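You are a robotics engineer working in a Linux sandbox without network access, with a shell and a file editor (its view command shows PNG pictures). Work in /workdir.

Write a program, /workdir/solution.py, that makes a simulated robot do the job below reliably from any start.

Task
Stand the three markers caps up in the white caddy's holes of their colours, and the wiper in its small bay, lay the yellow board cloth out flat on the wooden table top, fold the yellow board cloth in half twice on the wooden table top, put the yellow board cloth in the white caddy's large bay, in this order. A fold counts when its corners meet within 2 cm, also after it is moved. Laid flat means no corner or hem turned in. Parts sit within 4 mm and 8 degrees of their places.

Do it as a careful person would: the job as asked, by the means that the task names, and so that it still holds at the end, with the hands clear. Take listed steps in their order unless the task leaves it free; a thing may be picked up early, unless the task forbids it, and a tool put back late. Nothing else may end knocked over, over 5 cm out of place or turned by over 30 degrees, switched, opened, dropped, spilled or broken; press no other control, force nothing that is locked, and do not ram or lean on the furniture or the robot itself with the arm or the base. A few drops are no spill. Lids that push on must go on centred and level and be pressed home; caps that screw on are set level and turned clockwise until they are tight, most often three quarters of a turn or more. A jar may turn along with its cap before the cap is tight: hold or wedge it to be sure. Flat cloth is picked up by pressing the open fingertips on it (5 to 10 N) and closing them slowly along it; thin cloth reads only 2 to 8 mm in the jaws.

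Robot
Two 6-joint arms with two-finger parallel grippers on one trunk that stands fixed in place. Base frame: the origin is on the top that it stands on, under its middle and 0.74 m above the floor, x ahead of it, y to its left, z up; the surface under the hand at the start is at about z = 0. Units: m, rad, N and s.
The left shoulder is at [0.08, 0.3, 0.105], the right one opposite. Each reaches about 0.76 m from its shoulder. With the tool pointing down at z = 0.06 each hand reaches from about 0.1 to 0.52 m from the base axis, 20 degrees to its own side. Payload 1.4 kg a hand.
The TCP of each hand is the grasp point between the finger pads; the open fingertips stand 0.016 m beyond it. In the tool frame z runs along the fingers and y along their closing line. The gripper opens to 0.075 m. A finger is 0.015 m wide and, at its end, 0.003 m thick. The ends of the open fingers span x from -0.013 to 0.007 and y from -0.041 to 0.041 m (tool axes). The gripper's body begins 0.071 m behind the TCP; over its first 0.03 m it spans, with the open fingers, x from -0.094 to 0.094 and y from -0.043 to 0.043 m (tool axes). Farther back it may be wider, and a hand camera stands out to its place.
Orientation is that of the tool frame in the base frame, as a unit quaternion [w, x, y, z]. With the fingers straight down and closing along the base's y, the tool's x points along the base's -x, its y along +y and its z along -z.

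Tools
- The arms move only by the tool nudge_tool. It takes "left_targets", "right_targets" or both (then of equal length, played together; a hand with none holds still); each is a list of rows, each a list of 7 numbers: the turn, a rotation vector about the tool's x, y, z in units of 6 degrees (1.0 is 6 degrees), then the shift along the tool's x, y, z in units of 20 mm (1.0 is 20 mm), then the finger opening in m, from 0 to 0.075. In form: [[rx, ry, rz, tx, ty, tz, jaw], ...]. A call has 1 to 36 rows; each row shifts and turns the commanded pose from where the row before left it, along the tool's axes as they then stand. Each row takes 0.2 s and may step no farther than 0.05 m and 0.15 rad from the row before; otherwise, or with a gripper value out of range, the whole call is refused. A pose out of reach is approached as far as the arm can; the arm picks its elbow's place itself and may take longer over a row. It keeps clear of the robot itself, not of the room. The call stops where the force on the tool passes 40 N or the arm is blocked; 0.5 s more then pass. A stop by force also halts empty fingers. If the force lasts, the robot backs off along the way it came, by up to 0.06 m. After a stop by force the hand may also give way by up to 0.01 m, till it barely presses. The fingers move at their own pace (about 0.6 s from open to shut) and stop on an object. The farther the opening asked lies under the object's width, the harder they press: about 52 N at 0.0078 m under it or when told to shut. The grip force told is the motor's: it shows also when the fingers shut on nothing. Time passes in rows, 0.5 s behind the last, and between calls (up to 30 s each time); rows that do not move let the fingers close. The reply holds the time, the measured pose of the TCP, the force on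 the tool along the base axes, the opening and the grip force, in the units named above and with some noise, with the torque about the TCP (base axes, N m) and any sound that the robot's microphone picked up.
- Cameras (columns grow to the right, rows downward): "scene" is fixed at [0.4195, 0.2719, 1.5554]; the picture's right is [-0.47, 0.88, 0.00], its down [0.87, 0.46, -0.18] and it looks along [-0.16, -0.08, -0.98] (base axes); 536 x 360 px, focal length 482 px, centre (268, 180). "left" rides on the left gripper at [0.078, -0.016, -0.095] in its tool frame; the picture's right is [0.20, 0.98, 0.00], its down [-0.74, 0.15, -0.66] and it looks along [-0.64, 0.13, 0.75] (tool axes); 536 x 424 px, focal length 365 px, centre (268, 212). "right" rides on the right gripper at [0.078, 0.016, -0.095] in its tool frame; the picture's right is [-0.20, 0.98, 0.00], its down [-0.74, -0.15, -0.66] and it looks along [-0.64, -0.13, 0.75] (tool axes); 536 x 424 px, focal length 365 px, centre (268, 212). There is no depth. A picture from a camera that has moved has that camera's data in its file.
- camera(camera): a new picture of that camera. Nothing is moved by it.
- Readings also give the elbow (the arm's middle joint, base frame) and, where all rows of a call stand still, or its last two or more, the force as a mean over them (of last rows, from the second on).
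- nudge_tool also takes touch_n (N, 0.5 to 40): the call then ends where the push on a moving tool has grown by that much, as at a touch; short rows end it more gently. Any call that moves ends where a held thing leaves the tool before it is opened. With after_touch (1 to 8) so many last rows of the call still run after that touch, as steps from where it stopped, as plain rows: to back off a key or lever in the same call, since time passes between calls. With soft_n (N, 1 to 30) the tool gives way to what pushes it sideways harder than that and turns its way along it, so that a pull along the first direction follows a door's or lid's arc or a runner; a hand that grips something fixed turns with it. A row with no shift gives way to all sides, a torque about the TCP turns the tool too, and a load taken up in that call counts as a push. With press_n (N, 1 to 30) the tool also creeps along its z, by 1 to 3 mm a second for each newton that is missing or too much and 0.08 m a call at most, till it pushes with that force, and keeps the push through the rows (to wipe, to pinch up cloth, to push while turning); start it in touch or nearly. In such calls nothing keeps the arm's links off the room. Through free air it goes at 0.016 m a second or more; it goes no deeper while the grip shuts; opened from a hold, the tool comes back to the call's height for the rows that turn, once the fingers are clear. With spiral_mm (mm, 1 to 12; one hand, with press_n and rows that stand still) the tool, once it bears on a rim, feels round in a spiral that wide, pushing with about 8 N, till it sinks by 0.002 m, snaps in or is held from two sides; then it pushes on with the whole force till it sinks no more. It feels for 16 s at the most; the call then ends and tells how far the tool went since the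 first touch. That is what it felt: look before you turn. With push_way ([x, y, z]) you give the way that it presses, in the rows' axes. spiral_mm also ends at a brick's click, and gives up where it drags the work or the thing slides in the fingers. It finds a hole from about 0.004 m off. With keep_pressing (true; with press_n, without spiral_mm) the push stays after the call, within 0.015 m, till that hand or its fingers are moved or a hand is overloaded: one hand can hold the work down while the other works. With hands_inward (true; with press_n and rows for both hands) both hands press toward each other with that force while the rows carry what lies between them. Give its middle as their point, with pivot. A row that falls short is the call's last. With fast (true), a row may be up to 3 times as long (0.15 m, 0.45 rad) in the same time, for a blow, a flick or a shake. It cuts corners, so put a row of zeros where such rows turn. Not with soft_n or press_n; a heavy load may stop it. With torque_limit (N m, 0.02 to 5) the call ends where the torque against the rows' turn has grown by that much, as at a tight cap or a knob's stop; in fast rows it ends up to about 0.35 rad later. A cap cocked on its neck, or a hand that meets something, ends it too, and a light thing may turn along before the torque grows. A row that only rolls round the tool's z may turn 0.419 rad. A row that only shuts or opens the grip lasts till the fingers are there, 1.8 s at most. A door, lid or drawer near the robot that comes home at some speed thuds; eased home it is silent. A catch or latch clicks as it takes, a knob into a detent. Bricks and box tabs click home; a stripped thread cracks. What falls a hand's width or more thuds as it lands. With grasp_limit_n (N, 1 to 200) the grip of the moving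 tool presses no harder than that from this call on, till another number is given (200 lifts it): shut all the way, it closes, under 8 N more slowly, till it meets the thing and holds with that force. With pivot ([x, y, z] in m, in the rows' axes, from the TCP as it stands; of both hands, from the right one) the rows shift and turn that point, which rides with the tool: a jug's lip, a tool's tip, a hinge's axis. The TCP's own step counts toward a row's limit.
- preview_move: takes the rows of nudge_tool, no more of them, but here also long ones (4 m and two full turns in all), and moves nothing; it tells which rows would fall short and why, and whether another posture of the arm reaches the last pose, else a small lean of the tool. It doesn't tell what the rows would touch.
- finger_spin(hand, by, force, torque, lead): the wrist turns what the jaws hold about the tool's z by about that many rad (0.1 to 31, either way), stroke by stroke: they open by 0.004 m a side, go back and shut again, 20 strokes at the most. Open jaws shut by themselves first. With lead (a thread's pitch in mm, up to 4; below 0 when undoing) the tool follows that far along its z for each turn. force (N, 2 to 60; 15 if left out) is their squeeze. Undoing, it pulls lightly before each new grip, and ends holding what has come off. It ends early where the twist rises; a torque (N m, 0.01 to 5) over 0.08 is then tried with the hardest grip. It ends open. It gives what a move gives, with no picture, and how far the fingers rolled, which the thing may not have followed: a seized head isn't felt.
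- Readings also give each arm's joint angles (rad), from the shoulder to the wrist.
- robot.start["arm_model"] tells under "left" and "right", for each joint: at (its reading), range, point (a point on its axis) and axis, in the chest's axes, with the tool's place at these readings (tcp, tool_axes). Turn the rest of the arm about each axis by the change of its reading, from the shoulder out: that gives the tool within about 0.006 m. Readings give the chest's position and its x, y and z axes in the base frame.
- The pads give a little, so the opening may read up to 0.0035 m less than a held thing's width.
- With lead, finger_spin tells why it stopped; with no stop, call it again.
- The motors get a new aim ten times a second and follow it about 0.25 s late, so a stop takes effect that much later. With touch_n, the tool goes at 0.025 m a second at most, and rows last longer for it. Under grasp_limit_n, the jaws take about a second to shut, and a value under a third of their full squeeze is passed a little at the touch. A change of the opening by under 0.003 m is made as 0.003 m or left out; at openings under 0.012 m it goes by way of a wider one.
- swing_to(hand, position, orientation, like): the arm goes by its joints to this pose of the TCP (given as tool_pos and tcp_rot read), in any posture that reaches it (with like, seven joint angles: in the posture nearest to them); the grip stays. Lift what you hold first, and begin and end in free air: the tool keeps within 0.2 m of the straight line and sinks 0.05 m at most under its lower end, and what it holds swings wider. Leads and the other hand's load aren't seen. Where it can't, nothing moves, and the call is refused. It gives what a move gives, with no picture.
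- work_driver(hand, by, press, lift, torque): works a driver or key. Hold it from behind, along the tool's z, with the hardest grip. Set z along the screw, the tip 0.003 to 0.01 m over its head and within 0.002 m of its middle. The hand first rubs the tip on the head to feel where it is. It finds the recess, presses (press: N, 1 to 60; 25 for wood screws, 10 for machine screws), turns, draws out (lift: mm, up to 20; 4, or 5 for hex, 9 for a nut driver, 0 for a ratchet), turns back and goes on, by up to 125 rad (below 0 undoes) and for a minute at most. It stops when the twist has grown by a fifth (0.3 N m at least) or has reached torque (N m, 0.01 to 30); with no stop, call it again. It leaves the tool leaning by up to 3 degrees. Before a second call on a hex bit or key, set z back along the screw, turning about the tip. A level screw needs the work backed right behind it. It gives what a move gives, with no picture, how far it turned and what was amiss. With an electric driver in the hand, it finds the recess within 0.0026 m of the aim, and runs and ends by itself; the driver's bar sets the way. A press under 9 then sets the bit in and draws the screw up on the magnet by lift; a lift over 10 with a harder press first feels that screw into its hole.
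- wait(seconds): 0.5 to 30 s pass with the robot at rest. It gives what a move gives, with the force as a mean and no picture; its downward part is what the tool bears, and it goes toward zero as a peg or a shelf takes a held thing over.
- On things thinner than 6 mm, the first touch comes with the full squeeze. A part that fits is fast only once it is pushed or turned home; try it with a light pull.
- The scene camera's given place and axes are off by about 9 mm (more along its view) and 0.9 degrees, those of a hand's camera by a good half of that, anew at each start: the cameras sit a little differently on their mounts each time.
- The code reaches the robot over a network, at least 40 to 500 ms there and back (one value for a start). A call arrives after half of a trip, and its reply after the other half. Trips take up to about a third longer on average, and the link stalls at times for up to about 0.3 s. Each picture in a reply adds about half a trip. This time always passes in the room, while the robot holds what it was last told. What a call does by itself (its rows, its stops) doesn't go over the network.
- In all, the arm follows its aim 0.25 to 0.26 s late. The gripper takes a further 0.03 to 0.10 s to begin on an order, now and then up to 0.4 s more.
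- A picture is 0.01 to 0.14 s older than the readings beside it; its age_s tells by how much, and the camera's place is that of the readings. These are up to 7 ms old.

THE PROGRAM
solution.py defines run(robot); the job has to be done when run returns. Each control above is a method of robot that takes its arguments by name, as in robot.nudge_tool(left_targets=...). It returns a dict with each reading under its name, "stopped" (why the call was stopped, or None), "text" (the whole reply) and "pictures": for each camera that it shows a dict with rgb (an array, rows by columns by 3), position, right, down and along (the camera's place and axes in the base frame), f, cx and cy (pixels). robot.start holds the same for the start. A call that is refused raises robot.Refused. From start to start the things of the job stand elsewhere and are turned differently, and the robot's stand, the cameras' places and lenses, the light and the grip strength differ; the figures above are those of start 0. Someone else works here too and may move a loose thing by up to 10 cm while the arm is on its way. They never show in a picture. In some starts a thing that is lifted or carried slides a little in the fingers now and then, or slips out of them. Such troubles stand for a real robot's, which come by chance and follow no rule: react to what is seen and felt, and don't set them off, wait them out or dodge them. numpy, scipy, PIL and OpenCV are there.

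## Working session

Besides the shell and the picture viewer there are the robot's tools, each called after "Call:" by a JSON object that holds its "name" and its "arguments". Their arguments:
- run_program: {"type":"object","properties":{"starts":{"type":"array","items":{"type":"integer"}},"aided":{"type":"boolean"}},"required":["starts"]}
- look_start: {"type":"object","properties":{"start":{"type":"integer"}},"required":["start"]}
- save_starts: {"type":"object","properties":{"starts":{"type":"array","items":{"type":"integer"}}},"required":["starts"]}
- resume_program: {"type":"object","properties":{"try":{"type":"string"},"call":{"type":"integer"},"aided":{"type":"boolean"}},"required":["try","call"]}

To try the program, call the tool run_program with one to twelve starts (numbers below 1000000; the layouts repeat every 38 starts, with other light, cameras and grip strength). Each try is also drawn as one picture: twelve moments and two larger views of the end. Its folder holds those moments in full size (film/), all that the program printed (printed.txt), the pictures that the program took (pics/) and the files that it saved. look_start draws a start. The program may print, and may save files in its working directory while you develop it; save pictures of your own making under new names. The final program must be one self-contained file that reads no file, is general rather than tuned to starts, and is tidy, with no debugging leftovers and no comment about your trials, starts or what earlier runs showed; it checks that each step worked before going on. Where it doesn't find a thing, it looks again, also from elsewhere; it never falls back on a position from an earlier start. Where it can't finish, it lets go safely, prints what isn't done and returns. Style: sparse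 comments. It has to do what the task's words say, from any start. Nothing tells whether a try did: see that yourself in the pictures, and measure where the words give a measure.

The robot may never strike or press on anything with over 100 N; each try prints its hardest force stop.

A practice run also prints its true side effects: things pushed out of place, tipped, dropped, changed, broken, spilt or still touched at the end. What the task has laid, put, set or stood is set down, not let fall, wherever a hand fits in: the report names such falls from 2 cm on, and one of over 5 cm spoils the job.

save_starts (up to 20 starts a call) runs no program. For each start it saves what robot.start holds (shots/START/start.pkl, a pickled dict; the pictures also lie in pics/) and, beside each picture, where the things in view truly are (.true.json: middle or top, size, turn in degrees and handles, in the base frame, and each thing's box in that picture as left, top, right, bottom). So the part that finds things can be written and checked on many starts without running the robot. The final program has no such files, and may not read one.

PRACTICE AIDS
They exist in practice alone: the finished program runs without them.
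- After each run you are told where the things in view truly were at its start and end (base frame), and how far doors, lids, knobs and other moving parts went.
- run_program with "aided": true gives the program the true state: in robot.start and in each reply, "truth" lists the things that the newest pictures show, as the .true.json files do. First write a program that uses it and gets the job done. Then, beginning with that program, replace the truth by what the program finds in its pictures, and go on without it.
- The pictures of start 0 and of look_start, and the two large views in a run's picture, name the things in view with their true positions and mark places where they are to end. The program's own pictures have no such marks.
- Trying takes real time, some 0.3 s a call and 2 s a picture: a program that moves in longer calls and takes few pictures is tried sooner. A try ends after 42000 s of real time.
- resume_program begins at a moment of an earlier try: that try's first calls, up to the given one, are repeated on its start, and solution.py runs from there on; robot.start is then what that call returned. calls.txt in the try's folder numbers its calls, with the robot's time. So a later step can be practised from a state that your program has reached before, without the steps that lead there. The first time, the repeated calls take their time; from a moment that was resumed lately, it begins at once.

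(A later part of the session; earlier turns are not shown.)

```bash
cd /workdir && ls && ls dev dev/src && wc -l dev/src/*.py
```

```text
__pycache__
dev
pics
runs
shots
solution.py
start0
view
dev:
allpics.sh
build.sh
cal3.pkl
cn.sh
dbg.py
dbgc.py
dry.py
dry2.py
dryrun.sh
e1.py
e2.py
e3.py
e4.py
e5.py
ed.py
edge.py
exp_air.py
exp_all.py
exp_c1.py
exp_c10.py
exp_c11.py
exp_c12.py
exp_c13.py
exp_c2.py
exp_c3.py
exp_c4.py
exp_c5.py
exp_c6.py
exp_c7.py
exp_c8.py
exp_c9.py
exp_c9_carry.py
exp_cal.py
exp_d1.py
exp_d2.py
exp_grasp.py
exp_p.py
exp_parts.py
exp_r.py
exp_s1.py
exp_s2.py
exp_s3.py
exp_s4.py
exp_s5.py
exp_s6.py
exp_t3.py
exp_tmp.py
exp_w.py
exp_w1.py
exp_w2.py
geo1.py
geo2.py
geo3.py
kin.py
last.sh
lastn.sh
lg.sh
lib.py
mock.py
mock2.py
mont.py
multi.py
old
ov.py
pics.py
poses.pkl
poses2.pkl
queue.txt
sc.py
sheet.py
show.py
src
sum.py
t1.py
t10.py
t11.py
t12.py
t13.py
t14.py
t15.py
t16.py
t17.py
t18.py
t19.py
t2.py
t20.py
t21.py
t22.py
t3.py
t30.py
t31.py
t32.py
t33.py
t34.py
t35.py
t4.py
t40.py
t41.py
t42.py
t43.py
t44.py
t45.py
t46.py
t47.py
t48.py
t49.py
t5.py
t50.py
t51.py
t52.py
t53.py
t54.py
t55.py
t56.py
t57.py
t58.py
t59.py
t6.py
t60.py
t61.py
t62.py
t63.py
t64.py
t65.py
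t66.py
t67.py
t68.py
t69.py
t7.py
t70.py
t8.py
t9.py
tops.py

dev/src:
a_base.py
b_motion.py
c_vision.py
d_things.py
e_calibration.py
f_bench.py
g_parts.py
h_outline.py
i_hands.py
j_cloth.py
k_main.py
   232 dev/src/a_base.py
   174 dev/src/b_motion.py
   231 dev/src/c_vision.py
   232 dev/src/d_things.py
    67 dev/src/e_calibration.py
   106 dev/src/f_bench.py
   257 dev/src/g_parts.py
   114 dev/src/h_outline.py
   346 dev/src/i_hands.py
   237 dev/src/j_cloth.py
    20 dev/src/k_main.py
  2016 total
```

```bash
cd /workdir && cat dev/src/j_cloth.py
```

```text
AHEAD, LEFT = heading(0), heading(np.pi / 2)
HEM_INSET, LAYING_INSET, HEM_LEAN = 0.045, 0.062, rad(17)
PASSES = 24


def square_at(middle, depth=CLOTH_SIDE, width=CLOTH_SIDE):
    return [middle + AHEAD * x * depth / 2 + LEFT * y * width / 2 for x, y in ((-1, 1), (-1, -1), (1, -1), (1, 1))]


class Cloth:
    """Spreads, folds and stows the cloth."""

    def __init__(self, bench):
        self.bench, self.body, self.hands = bench, bench.body, Hands(bench)
        self.left, self.right = bench.left, bench.right
        self.spot, self.table_edge, self.setbacks, self.shares = None, None, 0, []
        self.sides = cycle(rad([0, -50, 40]))

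    def find_spot(self):
        """Picks the free place, before both arms and at the table's far edge, where the cloth is to lie."""
        views = self.hands.look_at({self.left: np.array([0.42, 0.2, 0]), self.right: np.array([0.3, -0.06, 0])})
        bare, ranges = top_view(views, ["wood", "yellow"], 0.0)
        blocked = cv2.morphologyEx(np.uint8((bare < 0.5) & (ranges < 2)), cv2.MORPH_OPEN, np.ones((5, 5), np.uint8)) > 0
        beyond = np.where(blocked & (TABLE.x > 0.35), TABLE.x, 0.5).min(1)
        self.table_edge = float(np.median(beyond[np.abs(TABLE.y[:, 0] - 0.15) < 0.1]))
        x = self.table_edge - 0.017 - CLOTH_SIDE / 2
        clutter = TABLE.y[blocked & (np.abs(TABLE.x - x) < CLOTH_SIDE / 2) & (TABLE.y < 0.02)]
        self.spot = np.array([x, max(0.1, clutter.max(initial=-1) + 0.012 + CLOTH_SIDE / 2), 0])

    def lay(self, span, turning, aside=0.0, draw=0.025):
        """Lets the cloth hang from both hands and draws it over the table's edge onto its spot; from higher up, it comes nearer."""
        hands, left, right, (x, y, _) = self.hands, self.left, self.right, self.spot + aside * LEFT
        start, line = (tips_of(left) + tips_of(right)) / 2, bearing(tips_of(left) - tips_of(right))
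        yaws = {arm: yaw_of(arm) + (np.pi / 2 - line) * (arm in turning) for arm in (left, right)}
        out, near = self.table_edge + 0.055, x - CLOTH_SIDE / 2 + 0.018
        span = max(span, 0.175)
        lean = HEM_LEAN + 3.5 * max(0.205 - span, 0)

        def abreast(*middles):
            return {arm: [(middle + sign * LEFT * span / 2, yaws[arm], toward(-sign * LEFT, lean)) for middle in middles]
                    for arm, sign in ((left, 1), (right, -1))}

        halfway = heading((line + np.pi / 2) / 2) * span / 2
        lifts = {arm: [(at_height(start + sign * halfway, 0.16), yaw_of(arm), toward(-sign * unit(halfway), lean))]
                 for arm, sign in ((left, 1), (right, -1))}
        hands.carry({arm: lifts[arm] + route for arm, route in abreast((0.42, y, 0.34), (out, y, 0.34)).items()}, 0.2)
        hands.carry(abreast((out, y, 0.17), (near + max(0.055 - draw, 0), y, draw), (near, y, 0.012)), 0.2)
        hands.let_go([left, right], 0.034, -0.008 * AHEAD)

    def first_hold(self, outline, way):
        """A grasp on the outline, toward this way but within easy reach and away from the markers."""
        points = outline.points
        reach = np.linalg.norm(points - self.left.base, axis=1)
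        flaws = [0.17 - reach, reach - 0.42, points[:, 0] - self.table_edge + 0.03]
        flaws += [0.17 - np.linalg.norm(points[:, :2] - post[:2], axis=1) for post in self.body.posts]
        best = int(np.argmax(points @ way))
        steps = np.abs(wrap(np.arange(len(points)) - best - 40 * (outline.share > 0.45), len(points)))
        index = int(np.argmin(steps * TABLE.step + 10 * np.maximum(flaws, 0).sum(0)))
        return Grasp(points[index], outline.inward(index), 0.028, tilt=rad(3.5))

    def unfurl(self, outline):
        """Hung from any point, the cloth ends in a corner; hung from both of them, in a corner next to that one."""
        hands, left, right, (x, y, _) = self.hands, self.left, self.right, self.spot
        self.body.park(right)
        hands.scoop({left: self.first_hold(outline, heading(next(self.sides)))})
        top = self.spot + [0.025, 0, 0.6]
        hands.carry({left: [(at_height(tips_of(left), 0.25), yaw_of(left), UPRIGHT), (top, bearing(top - left.base), UPRIGHT)]}, 0.22)
        hands.catch(right, tips_of(left))
        reach, out = heading(rad(80)) * min(distance(tips_of(left), tips_of(right)) - 0.03, 0.3) / 2, self.table_edge + 0.07
        for middles in ([(x + 0.1, y + 0.07, 0.34), (out, y + 0.06, 0.32)], [(out, y + 0.06, 0.16), (x - 0.11, y + 0.08, 0.03)]):
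            hands.carry({left: [(middle + reach, 0.0, UPRIGHT) for middle in middles],
                         right: [(middle - reach, rad(80), toward(heading(1.2), rad(25))) for middle in middles]}, 0.2)
        hands.let_go([left])
        third = hands.find_tip(left, np.cross(unit(reach), UP), np.array([x + 0.08, y + 0.04, 0]))
        hem = max(third.edges, key=lambda edge: edge @ (tips_of(right) - third.tip))
        hands.scoop({left: Grasp(third.tip + 0.04 * hem, unit(third.inward - hem * (third.inward @ hem)))})
        self.lay(min(distance(tips_of(left), tips_of(right)) + 0.045, CLOTH_SIDE - 0.07), [left], 0.015, 0.09)

    def hem_grasps(self, quad, side, left_inset, *how):
        """Both hands on the near or the far hem, away from its corners so that these stay flat."""
        return {arm: Grasp(quad.on_side(side, sign * inset), quad.inward[side], *how, yaw=bearing(sign * quad.along[side]), lean=HEM_LEAN)
                for arm, sign, inset in ((self.left, 1 - side, left_inset), (self.right, side - 1, HEM_INSET))}

    def spread(self, outline, quad):
        """Lays the cloth anew from its better hem or, if it is bunched or that doesn't help, from scratch."""
        flaws = {side: abs(quad.lengths[side] - CLOTH_SIDE) + quad.dents[side] + 0.01 * (side == 0) for side in (0, 2)}
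        sides = [0] if quad.corners[:, 0].max() > self.table_edge - 0.012 else sorted(flaws, key=flaws.get)
        side = sides[self.setbacks // 2 % len(sides)]
        needed = min(self.shares[-1] + 0.03, 0.9) if self.shares else 0.52
        if quad.share > needed and flaws[side] < 0.08 and self.setbacks < 4 and len(self.shares) < 5:
            self.hands.scoop(self.hem_grasps(quad, side, LAYING_INSET))
            span = max(distance(tips_of(self.left), tips_of(self.right)), min(quad.lengths[side], CLOTH_SIDE) - LAYING_INSET - HEM_INSET)
            self.lay(span, [self.left, self.right], (HEM_INSET - LAYING_INSET) / 2)
            self.shares.append(quad.share)
        else:
            self.shares = []
            self.unfurl(outline)

    def stretch(self, corners, way, z, pulls=None):
        """Pats down the corners of a hem, pulls it along if asked, and strokes it out to them. Each arm has a corner and the way out to it."""
        self.hands.pat({arm: (corner - 0.011 * (out + way), unit(out + way)) for arm, (corner, out) in corners.items()}, z)
        self.hands.touch({arm: (corner - 0.06 * out - 0.014 * way, way) for arm, (corner, out) in corners.items()}, z)
        self.hands.stroke({arm: [pulls[arm] if pulls else STILL, 0.058 * out] for arm, (_, out) in corners.items()})

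    def smooth(self, quad):
        """Pulls the open cloth square onto its spot and smooths its near hem."""
        grasps, skew = self.hem_grasps(quad, 0, HEM_INSET), bearing(quad.inward[0] - quad.inward[2])
        self.left.jaw = self.right.jaw = 0.004
        self.body.travel({arm: first_in_reach(arm, grasp.poses(arm), 0.04) @ BACKED for arm, grasp in grasps.items()})
        points = np.array([grasp.point for grasp in grasps.values()])
        pulls = self.spot + (points - quad.corners.mean(0)) @ rot(skew * UP) - points
        pulls[:, 0] = np.maximum(pulls[:, 0] - max(pulls[:, 0].max(), 0), np.minimum(0.178 - points[:, 0], 0))
        pulls[:, 1] = np.clip(pulls[:, 1].mean(), -0.015, 0.015)
        self.stretch({self.left: (quad.corners[0], -quad.along[0]), self.right: (quad.corners[1], quad.along[0])},
                     -quad.inward[0], 0.002, dict(zip(grasps, pulls)))

    def fold_over(self, quad, side, grasps, z, peak, overhang, follow=0.0):
        """Lays this side on the opposite one. The hem comes to lie beyond the fingertips, which stop short by that.
        Returns the way that it went and, for each arm, the corner and the way out to it."""
        hands, way, along = self.hands, unit(quad.inward[side] - quad.inward[side - 2]), -quad.along[side - 2]
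        hands.scoop(grasps, z, follow)
        insets = {arm: (grasp.point - quad.corners[side + (arm is self.right)]) @ quad.along[side] for arm, grasp in grasps.items()}
        outs = {arm: -along * np.sign(inset) for arm, inset in insets.items()}
        corners = {arm: quad.corners[side - 1 - (arm is self.right)] for arm in grasps}
        yaws = {arm: yaw_of(arm) for arm in grasps}

        def swing(*places):
            ends = {arm: corners[arm] + along * insets[arm] - way * overhang[0] - outs[arm] * overhang[1] for arm in grasps}
            hands.carry({arm: [(grasp.point + (ends[arm] - grasp.point) * share + min(height, peak) * UP, yaws[arm], toward(-outs[arm], grasp.lean))
                               for share, height in places] for arm, grasp in grasps.items()}, 0.13)

        swing((0.12, 0.04), (0.25, 0.072), (0.5, 0.1), (0.72, 0.078))
        if len(grasps) == 1 and Outline([hands.look()], z).cover(quad, side, 0.055) > 0.08:
            swing((0.5, 0.1), (0.27, 0.07), (0.1, 0.03), (0.06, 0.011))
            hands.let_go(list(grasps), aside=-0.012 * way)
            raise Setback("a layer was left behind")
        for places in ([(0.95, 0.033), (1.0, 0.011)], [(1.0, 0.011)]):
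            corners = {arm: hands.sight(arm, corners[arm], way, outs[arm], z) for arm in grasps}
            swing(*places)
        hands.let_go(list(grasps), aside=0.012 * way)
        return {arm: (corners[arm], outs[arm]) for arm in grasps}, way

    def fold_once(self, quad):
        """Lays the near half on the far half."""
        self.shares = []
        self.stretch(*self.fold_over(quad, 0, self.hem_grasps(quad, 0, HEM_INSET, 0.016, 0.009), 0.002, 0.08, (0.015, 0)), 0.004)

    def fold_again(self, strip):
        """Lays the left half on the right half."""
        self.body.park(self.right)
        grasp = Grasp(strip.on_side(3, 0.068), strip.inward[3], 0.023, tilt=rad(4.7))
        corners, way = self.fold_over(strip, 3, {self.left: grasp}, 0.004, 0.04, (0.009, 0.003))
        for inset, approach in ((HEM_INSET, 0), (0.011, 1)):
            self.hands.pat({arm: (corner - inset * out - 0.011 * way, unit(way + approach * out)) for arm, (corner, out) in corners.items()}, 0.008)

    def stow(self, packet):
        """Draws the folded cloth by its spine over the rim and into the bay."""
        hands, arm = self.hands, self.left
        self.bench.caddy_in(self.bench.look_over(arm, apply(self.bench.caddy, LARGE_BAY), back=0.13))
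        bay, across = apply(self.bench.caddy, LARGE_BAY * [1, 1, 0]), self.bench.caddy[:3, 1]
        hands.scoop({arm: Grasp(packet.on_side(3, packet.lengths[3] / 2), packet.inward[3], 0.025, 0.011, rad(9))}, 0.008, 0.026)
        way = across * np.sign(across[1])
        yaw = yaw_of(arm) + wrap(bearing(way) - bearing(-packet.inward[3]))
        first = (tips_of(arm) + 0.03 * UP - 0.02 * packet.inward[3], yaw_of(arm), UPRIGHT)
        hands.carry({arm: [first] + [(bay + way * s + z * UP, yaw, UPRIGHT) for s, z in ((-0.25, 0.04), (-0.13, 0.06), (-0.03, 0.06))]})
        hands.carry({arm: [(bay + way * s + z * UP, yaw, UPRIGHT) for s, z in ((0.04, 0.04), (0.062, 0.018))]}, 0.08)
        hands.let_go([arm], 0.03)
        return bay

    def is_stowed(self, outline):
        inside = apply(inverse(self.bench.caddy), outline.points) - LARGE_BAY
        return outline.share > 0.18 and np.abs(inside[:, :2]).max() < BAY_HALF + 0.008

    def set_down(self):
        """Draws whatever is still held onto the table and takes the hands off it."""
        arms = [self.left, self.right]
        high = [arm for arm in arms if arm.jaw == 0 and tips_of(arm)[2] > 0.07]
        with suppress(Setback):
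            if len(high) == 1:
                self.body.park(self.right if self.left in high else self.left)
        if high:
            middle = np.mean([tips_of(arm) for arm in high], 0)
            places = {arm: self.spot + 0.8 * at_height(tips_of(arm) - middle, 0) for arm in high}
            ends = {arm: np.array([max(place[0] - 0.1, 0.21), place[1], 0.04]) for arm, place in places.items()}
            try:
                self.hands.carry({arm: [(point, yaw_of(arm), UPRIGHT) for point in (at_height(places[arm], middle[2]), ends[arm])] for arm in high})
            except Setback:
                with suppress(Setback):
                    self.body.travel({arm: arm.within_reach(pointing(end + TIP * UP, bearing(end - arm.base))) for arm, end in ends.items()}, 0.15)
        with suppress(Setback):
            self.hands.let_go(arms)

    def put_away(self):
        """Measures the cloth, takes the step that its shape calls for, and so on till it lies folded in the bay."""
        half, looks, folds, is_smooth = CLOTH_SIDE / 2, [], 0, False
        self.find_spot()
        for _ in range(PASSES):
            try:
                outline = self.hands.measure(looks, (0.002, 0.004, 0.008)[folds], -0.1 if folds else 0.08)
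                quad = outline.quad(AHEAD)
                looks = square_at(self.spot - 0.03 * AHEAD, 0.23, 0.26)
                if folds == 2 and self.is_stowed(outline):
                    return
                if folds == 2 and self.is_packet(quad) and self.setbacks < 4:
                    looks = [self.stow(quad)]
                elif folds and quad.measures(half, CLOTH_SIDE, 0.025, 0.025) and self.setbacks < 4:
                    self.fold_again(quad)
                    folds, looks = 2, [quad.corners[2] - 0.07 * AHEAD + 0.04 * LEFT]
                elif is_smooth and self.is_flat(quad) and self.is_handy(quad):
                    self.fold_once(quad)
                    folds, looks = 1, list(quad.corners[2:] - 0.08 * AHEAD)
                elif not is_smooth and self.is_open(quad) and self.is_handy(quad):
                    is_smooth = True
                    self.smooth(quad)
                else:
                    folds, is_smooth = 0, False
                    self.spread(outline, quad)
                self.setbacks = 0
            except Setback:
                self.setbacks += 1
                self.set_down()
        raise Failed("the cloth could not be folded and put away")

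    def is_packet(self, quad):
        return quad.measures(CLOTH_SIDE / 2, CLOTH_SIDE / 2, 0.03, 0.025)

    def is_open(self, quad):
        return quad.measures(CLOTH_SIDE, CLOTH_SIDE, 0.045, 0.03) and quad.share > 0.92

    def is_flat(self, quad):
        return quad.measures(CLOTH_SIDE, CLOTH_SIDE, 0.03, 0.022) and quad.share > 0.92 and quad.blunts.max() < 0.02

    def is_handy(self, quad):
        xs = quad.corners[:, 0]
        return np.abs(quad.corners - square_at(self.spot)).max() < 0.065 and xs.min() > 0.166 and xs.max() < self.table_edge + 0.012
```

```bash
cd /workdir && cat dev/src/i_hands.py dev/src/k_main.py
```

```text
FINGER_END = np.array([0.003, 0, TIP])
UPRIGHT = STILL = np.zeros(3)
WRIST_TURN = rad(102)
BACKED = frame([0, 0, -0.03], np.eye(3))


def tips_of(arm):
    return apply(arm.pose, FINGER_END)


def tilt_of(arm):
    """The turn that takes an upright hand to this one the shortest way."""
    fingers = arm.pose[:3, 2]
    return unit(np.cross(-UP, fingers)) * np.arccos(np.clip(-fingers[2], -1, 1))


def yaw_of(arm):
    return bearing(-rot(-tilt_of(arm)) @ arm.pose[:3, 0])


def toward(way, angle):
    """The tilt that swings the fingertips this way."""
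    return np.cross(way, UP) * angle


def with_tips_at(point, axes):
    return frame(point - axes @ FINGER_END, axes)


def downward(poses):
    """The way down in the axes of hands that are posed alike."""
    return unit(sum(-pose[2, :3] for pose in poses)).tolist()


def holds_cloth(arm):
    return arm.jaw == 0 and arm.width > 0.00015 and arm.squeeze > 4


def hanging_tip(view, line):
    """Where the lowest point of the hanging cloth is seen, as far off as this upright line, and how wide the cloth looks
    just above it; or None. Cloth seen at a glancing angle is as pale as wood, so only what is above the horizon counts."""
    camera = view.camera
    way, rays = at_height(line - camera.position, 0), camera.rays(np.dstack(np.indices(view.clear.shape)[::-1]))
    points = camera.position + rays * (way @ way / np.maximum(rays @ way, 1e-6))[..., None]
    aside = (points - line) @ np.cross(UP, unit(way))
    zone = (view.clear > 0.5) & (np.abs(aside) < 0.13) & (points[..., 2] > camera.position[2] - 0.004)
    labels, count = ndimage.label(zone & (view.likeness("yellowish") > 0.5))
    cloth = (labels > 0) & (np.bincount(labels[view.likeness("yellow") > 0.5], minlength=count + 1)[labels] >= 30)
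    if not cloth.any():
        return None
    points, aside = points[cloth], aside[cloth]
    lowest = points[:, 2].argmin()
    band = (np.abs(points[:, 2] - points[lowest, 2] - 0.018) < 0.002) & (np.abs(aside - aside[lowest]) < 0.04)
    return points[lowest], np.ptp(aside[band]) if band.any() else 0.0


def edge_on(sights):
    """The yaw along which a flap looks narrowest, from ways that it was seen along and its widths."""
    yaws = rad(np.arange(0, 180, 5))
    shapes = np.abs(np.sin(yaws[:, None] - [bearing(way) for _, way, _ in sights])) + 0.15
    return yaws[np.argmax(shapes @ [width for *_, width in sights] / np.linalg.norm(shapes, axis=1))]


class Grasp:
    """Where to take the cloth: across a point of its outline, closing along the way inward. One fingertip comes down
    on the table, a gap before the outline, the other one so deep on the cloth. With no yaw given it may close askew."""

    def __init__(self, point, inward, depth=0.021, gap=0.008, tilt=rad(2.8), yaw=None, lean=0.0):
        self.point, self.inward, self.yaw, self.lean = point, inward, yaw, lean
        self.jaw, self.gap, self.tilt = depth + gap, gap, tilt

    def poses(self, arm):
        out, is_free = unit(self.point - arm.base), self.yaw is None
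        wanted = bearing(out) if is_free else self.yaw
        options = (product((0, 15, -15, 30, -30, 45, -45), (0, 5, -5, 10, -10, 15, 20, 25, -15, -20), (0, 180)) if is_free
                   else product((0, 10, -10, 20, -20), range(0, 25, 4), [0]))
        for turn, lean, flip in rad(sorted(options, key=lambda option: np.abs(option) @ [1.5, 1.2, 0.1])):
            inward = rot(turn * UP) @ self.inward
            yaw = wanted + wrap(bearing(inward) + np.pi / 2 - wanted, np.pi) + flip
            axes = rot(toward(inward, self.tilt)) @ pointing(UP, yaw, self.lean + lean)[:3, :3]
            yield with_tips_at(self.point - inward * self.gap + axes[:, 1] * np.sign(axes[:, 1] @ inward) * self.jaw / 2, axes)


def first_in_reach(arm, poses, margin):
    """The first of these grasps that the hand can hover over, press down in and lift."""
    for pose in poses:
        joints = arm.solve(pose @ BACKED, margin=margin)
        if joints is not None and all(arm.solve(shifted(pose, z * UP), joints, margin) is not None for z in (-0.003, 0.014)):
            return pose
    raise Setback(f"the {arm.side} hand cannot reach the cloth")


class Hands:
    """Looks at, pinches and carries cloth."""

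    def __init__(self, bench):
        self.bench, self.body = bench, bench.body
        self.left, self.right = bench.left, bench.right

    def postures(self, arm, rows):
        """Joint readings for rows of fingertip position, yaw and tilt, leaning outward by as little more as it takes."""
        route, lean = [arm.joints], 0.0
        for row in rows:
            out, axes = unit(at_height(row, 0) - arm.base), rot(row[4:]) @ pointing(UP, row[3])[:3, :3]
            for lean in np.arange(max(lean - rad(7.5), 0), rad(116), rad(2.5)):
                joints = arm.solve(with_tips_at(row[:3], rot(toward(out, lean)) @ axes), route[-1], 0.06)
                if joints is not None:
                    break
            else:
                raise Setback(f"the {arm.side} hand cannot reach {np.round(row[:3], 2)}")
            route.append(joints)
        return route

    def carry(self, routes, speed=0.15):
        """Moves the fingertips in straight lines through each arm's list of (point, yaw, tilt)."""
        stops = {arm: np.array([np.hstack(stop) for stop in [(tips_of(arm), yaw_of(arm), tilt_of(arm))] + route])
                 for arm, route in routes.items()}
        counts = np.max([np.linalg.norm(np.diff(rows[:, :3], axis=0), axis=1) for rows in stops.values()], 0) // 0.03 + 1
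        joints = {}
        for arm, rows in stops.items():
            out = np.array([bearing(row[:3] - arm.base) for row in rows])
            rows[:, 3] = out + wrap(rows[:, 3] - out)
            rows[1:, 3] = np.clip(rows[:, 3], out - WRIST_TURN, out + WRIST_TURN)[1:]
            joints[arm] = self.postures(arm, np.concatenate([np.linspace(a, b, int(count) + 1)[1:]
                                                             for a, b, count in zip(rows, rows[1:], counts)]))
        holding, done = [arm for arm in routes if holds_cloth(arm)], 0
        for _ in range(3):
            stopped = self.body.follow({arm: route[min(done + 1, len(route) - 1):] for arm, route in joints.items()}, speed)
            if not all(map(holds_cloth, holding)):
                raise Setback("the cloth slipped out")
            if not stopped:
                return
            done = int(np.argmin(sum(np.linalg.norm(np.subtract(route, arm.joints), axis=1) for arm, route in joints.items())))
        raise Setback(stopped)

    def shift(self, arms, step):
        self.carry({arm: [(tips_of(arm) + step, yaw_of(arm), tilt_of(arm))] for arm in arms})

    def let_go(self, arms, jaw=0.04, aside=STILL):
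        """Opens the jaws and lifts the hands. Moving aside meanwhile gives a hem room to spring flat."""
        self.body.grip({arm: 0.013 if aside.any() else jaw for arm in arms})
        for arm in arms:
            arm.jaw = jaw
        if aside.any():
            self.shift(arms, aside)
        self.shift(arms, 0.05 * UP + aside)

    def touch(self, places, z):
        """Lays the shut fingertips on each arm's point. They come in an arc, going the given way, to push over what stands up."""
        for arm in places:
            arm.jaw = 0.004
        for arc in ([(0.03, 0.04)], [(0.024, 0.026), (0.012, 0.012), (0, 0), (0, -0.001)]):
            self.carry({arm: [(at_height(point - way * back, z + height), yaw_of(arm), tilt_of(arm)) for back, height in arc]
                        for arm, (point, way) in places.items()}, 0.1)

    def pat(self, places, z):
        self.touch(places, z - 0.004)
        self.shift(places, 0.035 * UP)

    def stroke(self, routes):
        """Slides the fingertips through each arm's steps, pressing lightly, and lifts them."""
        counts = np.max([np.linalg.norm(route, axis=1) for route in routes.values()], 0) // 0.011 + 1
        paths = {arm: np.cumsum([STILL] * 3 + [step / count for step, count in zip(route, counts) for _ in range(int(count))], 0)
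                 for arm, route in routes.items()}
        self.body.play({arm: [shifted(arm.read_pose, step) for step in path] for arm, path in paths.items()},
                       press_n=2, push_way=downward(arm.pose for arm in routes))
        self.body.play({arm: [shifted(arm.read_pose, height * UP) for height in (0.015, 0.03, 0.05)] for arm in routes})

    def sight(self, arm, corner, way, out, z):
        """Where a corner that points this way and outward truly is, as far as the hand's camera shows it."""
        outline = Outline([self.look(arm)], z)
        hem, tip = outline.edge(corner - 0.024 * out, -way, 0.045), outline.tip(way + out)
        if hem is not None:
            corner = corner + way * ((hem - corner) @ way)
        if tip is not None and distance(tip.tip, corner) < 0.025:
            corner = corner + out * ((tip.tip - corner) @ out + 0.002)
        return corner

    def scoop(self, grasps, z=0.002):
        """Takes the cloth; a hand that has closed on nothing tries again, a little deeper."""
        missed = grasps
        for _ in range(3):
            poses = self.hover(missed, z)
            self.pinch(missed, poses)
            missed = {arm: grasp for arm, grasp in grasps.items() if not holds_cloth(arm)}
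            if not missed:
                return
            for grasp in missed.values():
                grasp.jaw += 0.004
        raise Setback("the fingers closed on nothing")

    def hover(self, grasps, z):
        """Brings the open hands over their grasps and looks where the outline is. Returns the poses to press in."""
        for arm, grasp in grasps.items():
            arm.jaw = grasp.jaw
        self.body.travel({arm: first_in_reach(arm, grasp.poses(arm), 0.04) @ BACKED for arm, grasp in grasps.items()})
        poses = {}
        for arm, grasp in grasps.items():
            grasp.point = Outline([self.look(arm)], z).edge(grasp.point, grasp.inward)
            if grasp.point is None:
                raise Setback("the cloth has moved")
            axes = arm.pose[:3, :3]
            poses[arm] = first_in_reach(arm, sorted(grasp.poses(arm), key=lambda pose: distance(pose[:3, :3], axes)), 0.0)
        return poses

    def pinch(self, grasps, poses):
        """Presses the open fingertips down, closes them and lifts them a little."""
        body = self.body
        body.glide({arm: [shifted(pose, 0.01 * UP), shifted(pose, -0.003 * UP)] for arm, pose in poses.items()}, 0.07)
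        press = dict(press_n=6, push_way=downward(poses.values()))
        body.grip({arm: arm.jaw for arm in poses}, 2, **press)
        for arm, grasp in grasps.items():
            grasp.point = at_height(tips_of(arm), 0) + grasp.inward * ((grasp.point - tips_of(arm)) @ grasp.inward)
        for rows in (1, 2, 2, 2):
            if not body.grip({arm: 0.0 for arm in poses}, rows, **press):
                break
        # Pressing leaves the aim far under the table top; a call of its own brings it back.
        lift = ((0.012, 0), (0.024, 0.002), (0.034, 0.007))
        body.play({arm: [shifted(arm.read_pose, height * UP + slack * grasp.inward) for height, slack in lift] for arm, grasp in grasps.items()})

    def shovel(self, arm, point, inward, z, depth=0.026, pitch=rad(22), force=2):
        """Slides one finger, nearly flat, under the cloth's edge, shuts the jaws and turns the hand upright. No layer is dragged."""
        body, grasp = self.body, Grasp(point, inward, 0.038, 0.012, yaw=bearing(inward) + np.pi / 2)
        self.hover({arm: grasp}, z)
        grasp.tilt = np.pi / 2 - pitch
        pose = first_in_reach(arm, grasp.poses(arm), 0.04)
        body.go(arm, shifted(pose, 0.025 * UP))
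        body.go(arm, shifted(pose, 0.002 * UP), speed=0.05)
        press = dict(press_n=force, push_way=downward([pose]))
        body.grip({arm: arm.jaw}, 2, **press)
        body.play({arm: [shifted(arm.read_pose, inward * (grasp.gap + depth) * min(k / 7, 1)) for k in range(1, 9)]}, **press)
        body.play({arm: [shifted(arm.read_pose, -0.0012 * k * UP) for k in range(1, 5)]}, [0.75, 0.5, 0.25, 0])
        body.grip({arm: 0.0})
        grasp.point = at_height(tips_of(arm), 0) + inward * ((grasp.point - tips_of(arm)) @ inward)
        return grasp

    def catch(self, arm, top):
        """Takes the lowest corner of the cloth that hangs from this point, with the jaws along its faces."""
        tip, out, sights, jammed = top - 0.35 * UP, bearing(top - arm.base), {}, np.inf
        arm.jaw = JAW_OPEN
        for count, turn in enumerate(rad([-25, 10, 45, 10] * 4)):
            self.body.travel({arm: arm.within_reach(pointing(tip - 0.125 * heading(out + turn) + 0.025 * UP, out + turn, rad(75)))})
            view = self.look(arm)
            eye, seen, miss = view.camera.position, hanging_tip(view, tip), np.inf
            if seen is None or seen[0][2] < eye[2]:
                tip = tip + 0.07 * UP if seen is None else seen[0] - 0.04 * UP
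            else:
                sights[turn] = (eye, unit(seen[0] - eye), seen[1])
                tip, miss = crossing([sight[:2] for sight in sights.values()]) if len(sights) > 1 else (seen[0], np.inf)
            tip = np.clip(tip, top - [0.08, 0.08, 0.42], top + [0.08, 0.08, -0.2])
            if len(sights) == 3 and miss < 0.006 + 0.0006 * count:
                jammed, sights = self.close_on(arm, tip, edge_on(sights.values()), jammed), {}
                if holds_cloth(arm):
                    return
        raise Setback("the hanging corner was not caught")

    def close_on(self, arm, tip, best, jammed):
        """Shuts the jaws on the hanging tip, along a yaw near the best one, which it returns. The hand comes from below,
        so that it pushes nothing aside, and lets go unless it holds the tip flat."""
        options = product(bearing(tip - arm.base) + rad(np.arange(-55, 61, 5)), rad([116, 110, 104, 98, 90]))
        for yaw, lean in sorted(options, key=lambda way: abs(wrap(way[0] - best, np.pi)) - 2 * way[1] + (abs(way[0] - jammed) < 0.6)):
            axes = pointing(UP, yaw, lean)[:3, :3]
            grasp = frame(tip - axes @ [0.003, 0, 0], axes)
            back = shifted(grasp, -0.1 * heading(yaw) - 0.015 * UP)
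            postures = (arm.solve(pose, margin=0.06) for pose in (grasp, back))
            if apply(back, HAND_POINTS)[:, 2].min() > 0.065 and all(
                    joints is not None and self.body.gap(self.left.joints, joints) > ARM_GAP for joints in postures):
                self.body.travel({arm: back})
                self.body.go(arm, grasp, speed=0.08)
                self.body.play({arm: [arm.read_pose] * 4}, [0.75, 0.5, 0.25, 0])
                if not holds_cloth(arm) or arm.width > 0.0045:
                    self.body.grip({arm: JAW_OPEN})
                    self.body.go(arm, back)
                return yaw
        raise Setback("the hanging corner is out of reach")

    def look(self, arm=None):
        view = self.bench.look(arm)
        for other in (self.left, self.right):
            if other is not arm:
                view.hide(other.skeleton(other.joints), 0.055)
        return view

    def viewpoint(self, arm, point):
        """Joint readings that have the point in the upper half of the picture, clear of the fingers."""
        out, near = bearing(point - arm.base), 0.215 - distance(point[:2], arm.base[:2])
        yaw = out - np.sign(arm.base[1]) * rad(75) * (near > 0)
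        for lean in rad(np.arange(0, 60, 3)):
            pose = pointing(0.125 * UP, yaw, lean)
            eye = pose @ arm.mount
            ray = eye[:3, :3] @ [0, -0.28, 1]
            pose = shifted(pose, at_height(point - eye[:3, 3] + ray * eye[2, 3] / ray[2], 0) + max(near, 0) * heading(out))
            joints = arm.solve(self.body.over_posts(pose), margin=0.04)
            if joints is not None:
                return joints
        raise Setback(f"the {arm.side} hand cannot look at {np.round(point, 2)}")

    def look_at(self, points):
        """A view of each arm's point."""
        postures = {arm: self.viewpoint(arm, point) for arm, point in points.items()}
        if len(points) > 1 and self.body.gap(postures[self.left], postures[self.right]) < ARM_GAP:
            return [view for arm in points for view in self.look_at({arm: points[arm]})]
        for arm in points:
            arm.jaw = JAW_OPEN
        self.body.travel(postures)
        return [self.look(arm) for arm in points]

    def look_around(self, points, divide=0.08):
        """Views of all the points, each by the arm on its side of the divide."""
        queues = {self.left: [p for p in points if p[1] > divide], self.right: [p for p in points if p[1] <= divide]}
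        views = []
        while any(queues.values()):
            views += self.look_at({arm: queue.pop(0) for arm, queue in queues.items() if queue})
        return views

    def measure(self, points, z=0.002, divide=0.08):
        """The cloth's whole outline. The looks begin at these points."""
        views, visited = self.look_around(points, divide), list(points)
        if not views or not Outline(views).found:
            self.look()
            self.bench.views = self.bench.views[:1]
            visited.append(self.bench.search("cloth", cloth_middle, ["yellow"]))
            views += self.look_around(visited[-1:], divide)
        for _ in range(5):
            outline = Outline(views, z)
            blind = outline.points[outline.ranges > 0.4]
            novelty = np.linalg.norm(blind[:, None] - visited, axis=2).min(1)
            if len(blind) < 12 or novelty.max() < 0.05:
                break
            visited.append(blind[np.argsort(novelty)[len(blind) * 3 // 4]])
            views += self.look_around(visited[-1:], divide)
        return Outline(views, z)

    def find_tip(self, arm, way, near):
        """The corner of the cloth that reaches farthest this way."""
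        views = []
        for _ in range(5):
            views += self.look_at({arm: near})
            outline = Outline(views)
            corner = outline.tip(way)
            if corner is not None and distance(corner.tip, near) < 0.05:
                return corner
            near = outline.points[np.argmax(outline.points @ way)] if outline.found else near - 0.08 * way
        raise Setback("no corner was found")


def run(robot):
    bench = Bench(robot)
    parts, cloth = Parts(bench), Cloth(bench)
    steps = {"standing the markers in their holes": lambda: [parts.stand_marker(colour) for colour in bench.hole_colours[::-1]],
             "putting the wiper in its bay": parts.stow_wiper,
             "spreading, folding and stowing the cloth": cloth.put_away}
    try:
        bench.survey()
        for name in list(steps):
            steps[name]()
            del steps[name]
    except (Failed, robot.Refused) as error:
        print(f"Stopped: {error}. Not done: {'; '.join(steps)}.")
        with suppress(Failed, robot.Refused):
            parts.put_back()
            cloth.set_down()
    with suppress(Failed, robot.Refused):
        bench.body.park(bench.left, bench.right)
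```

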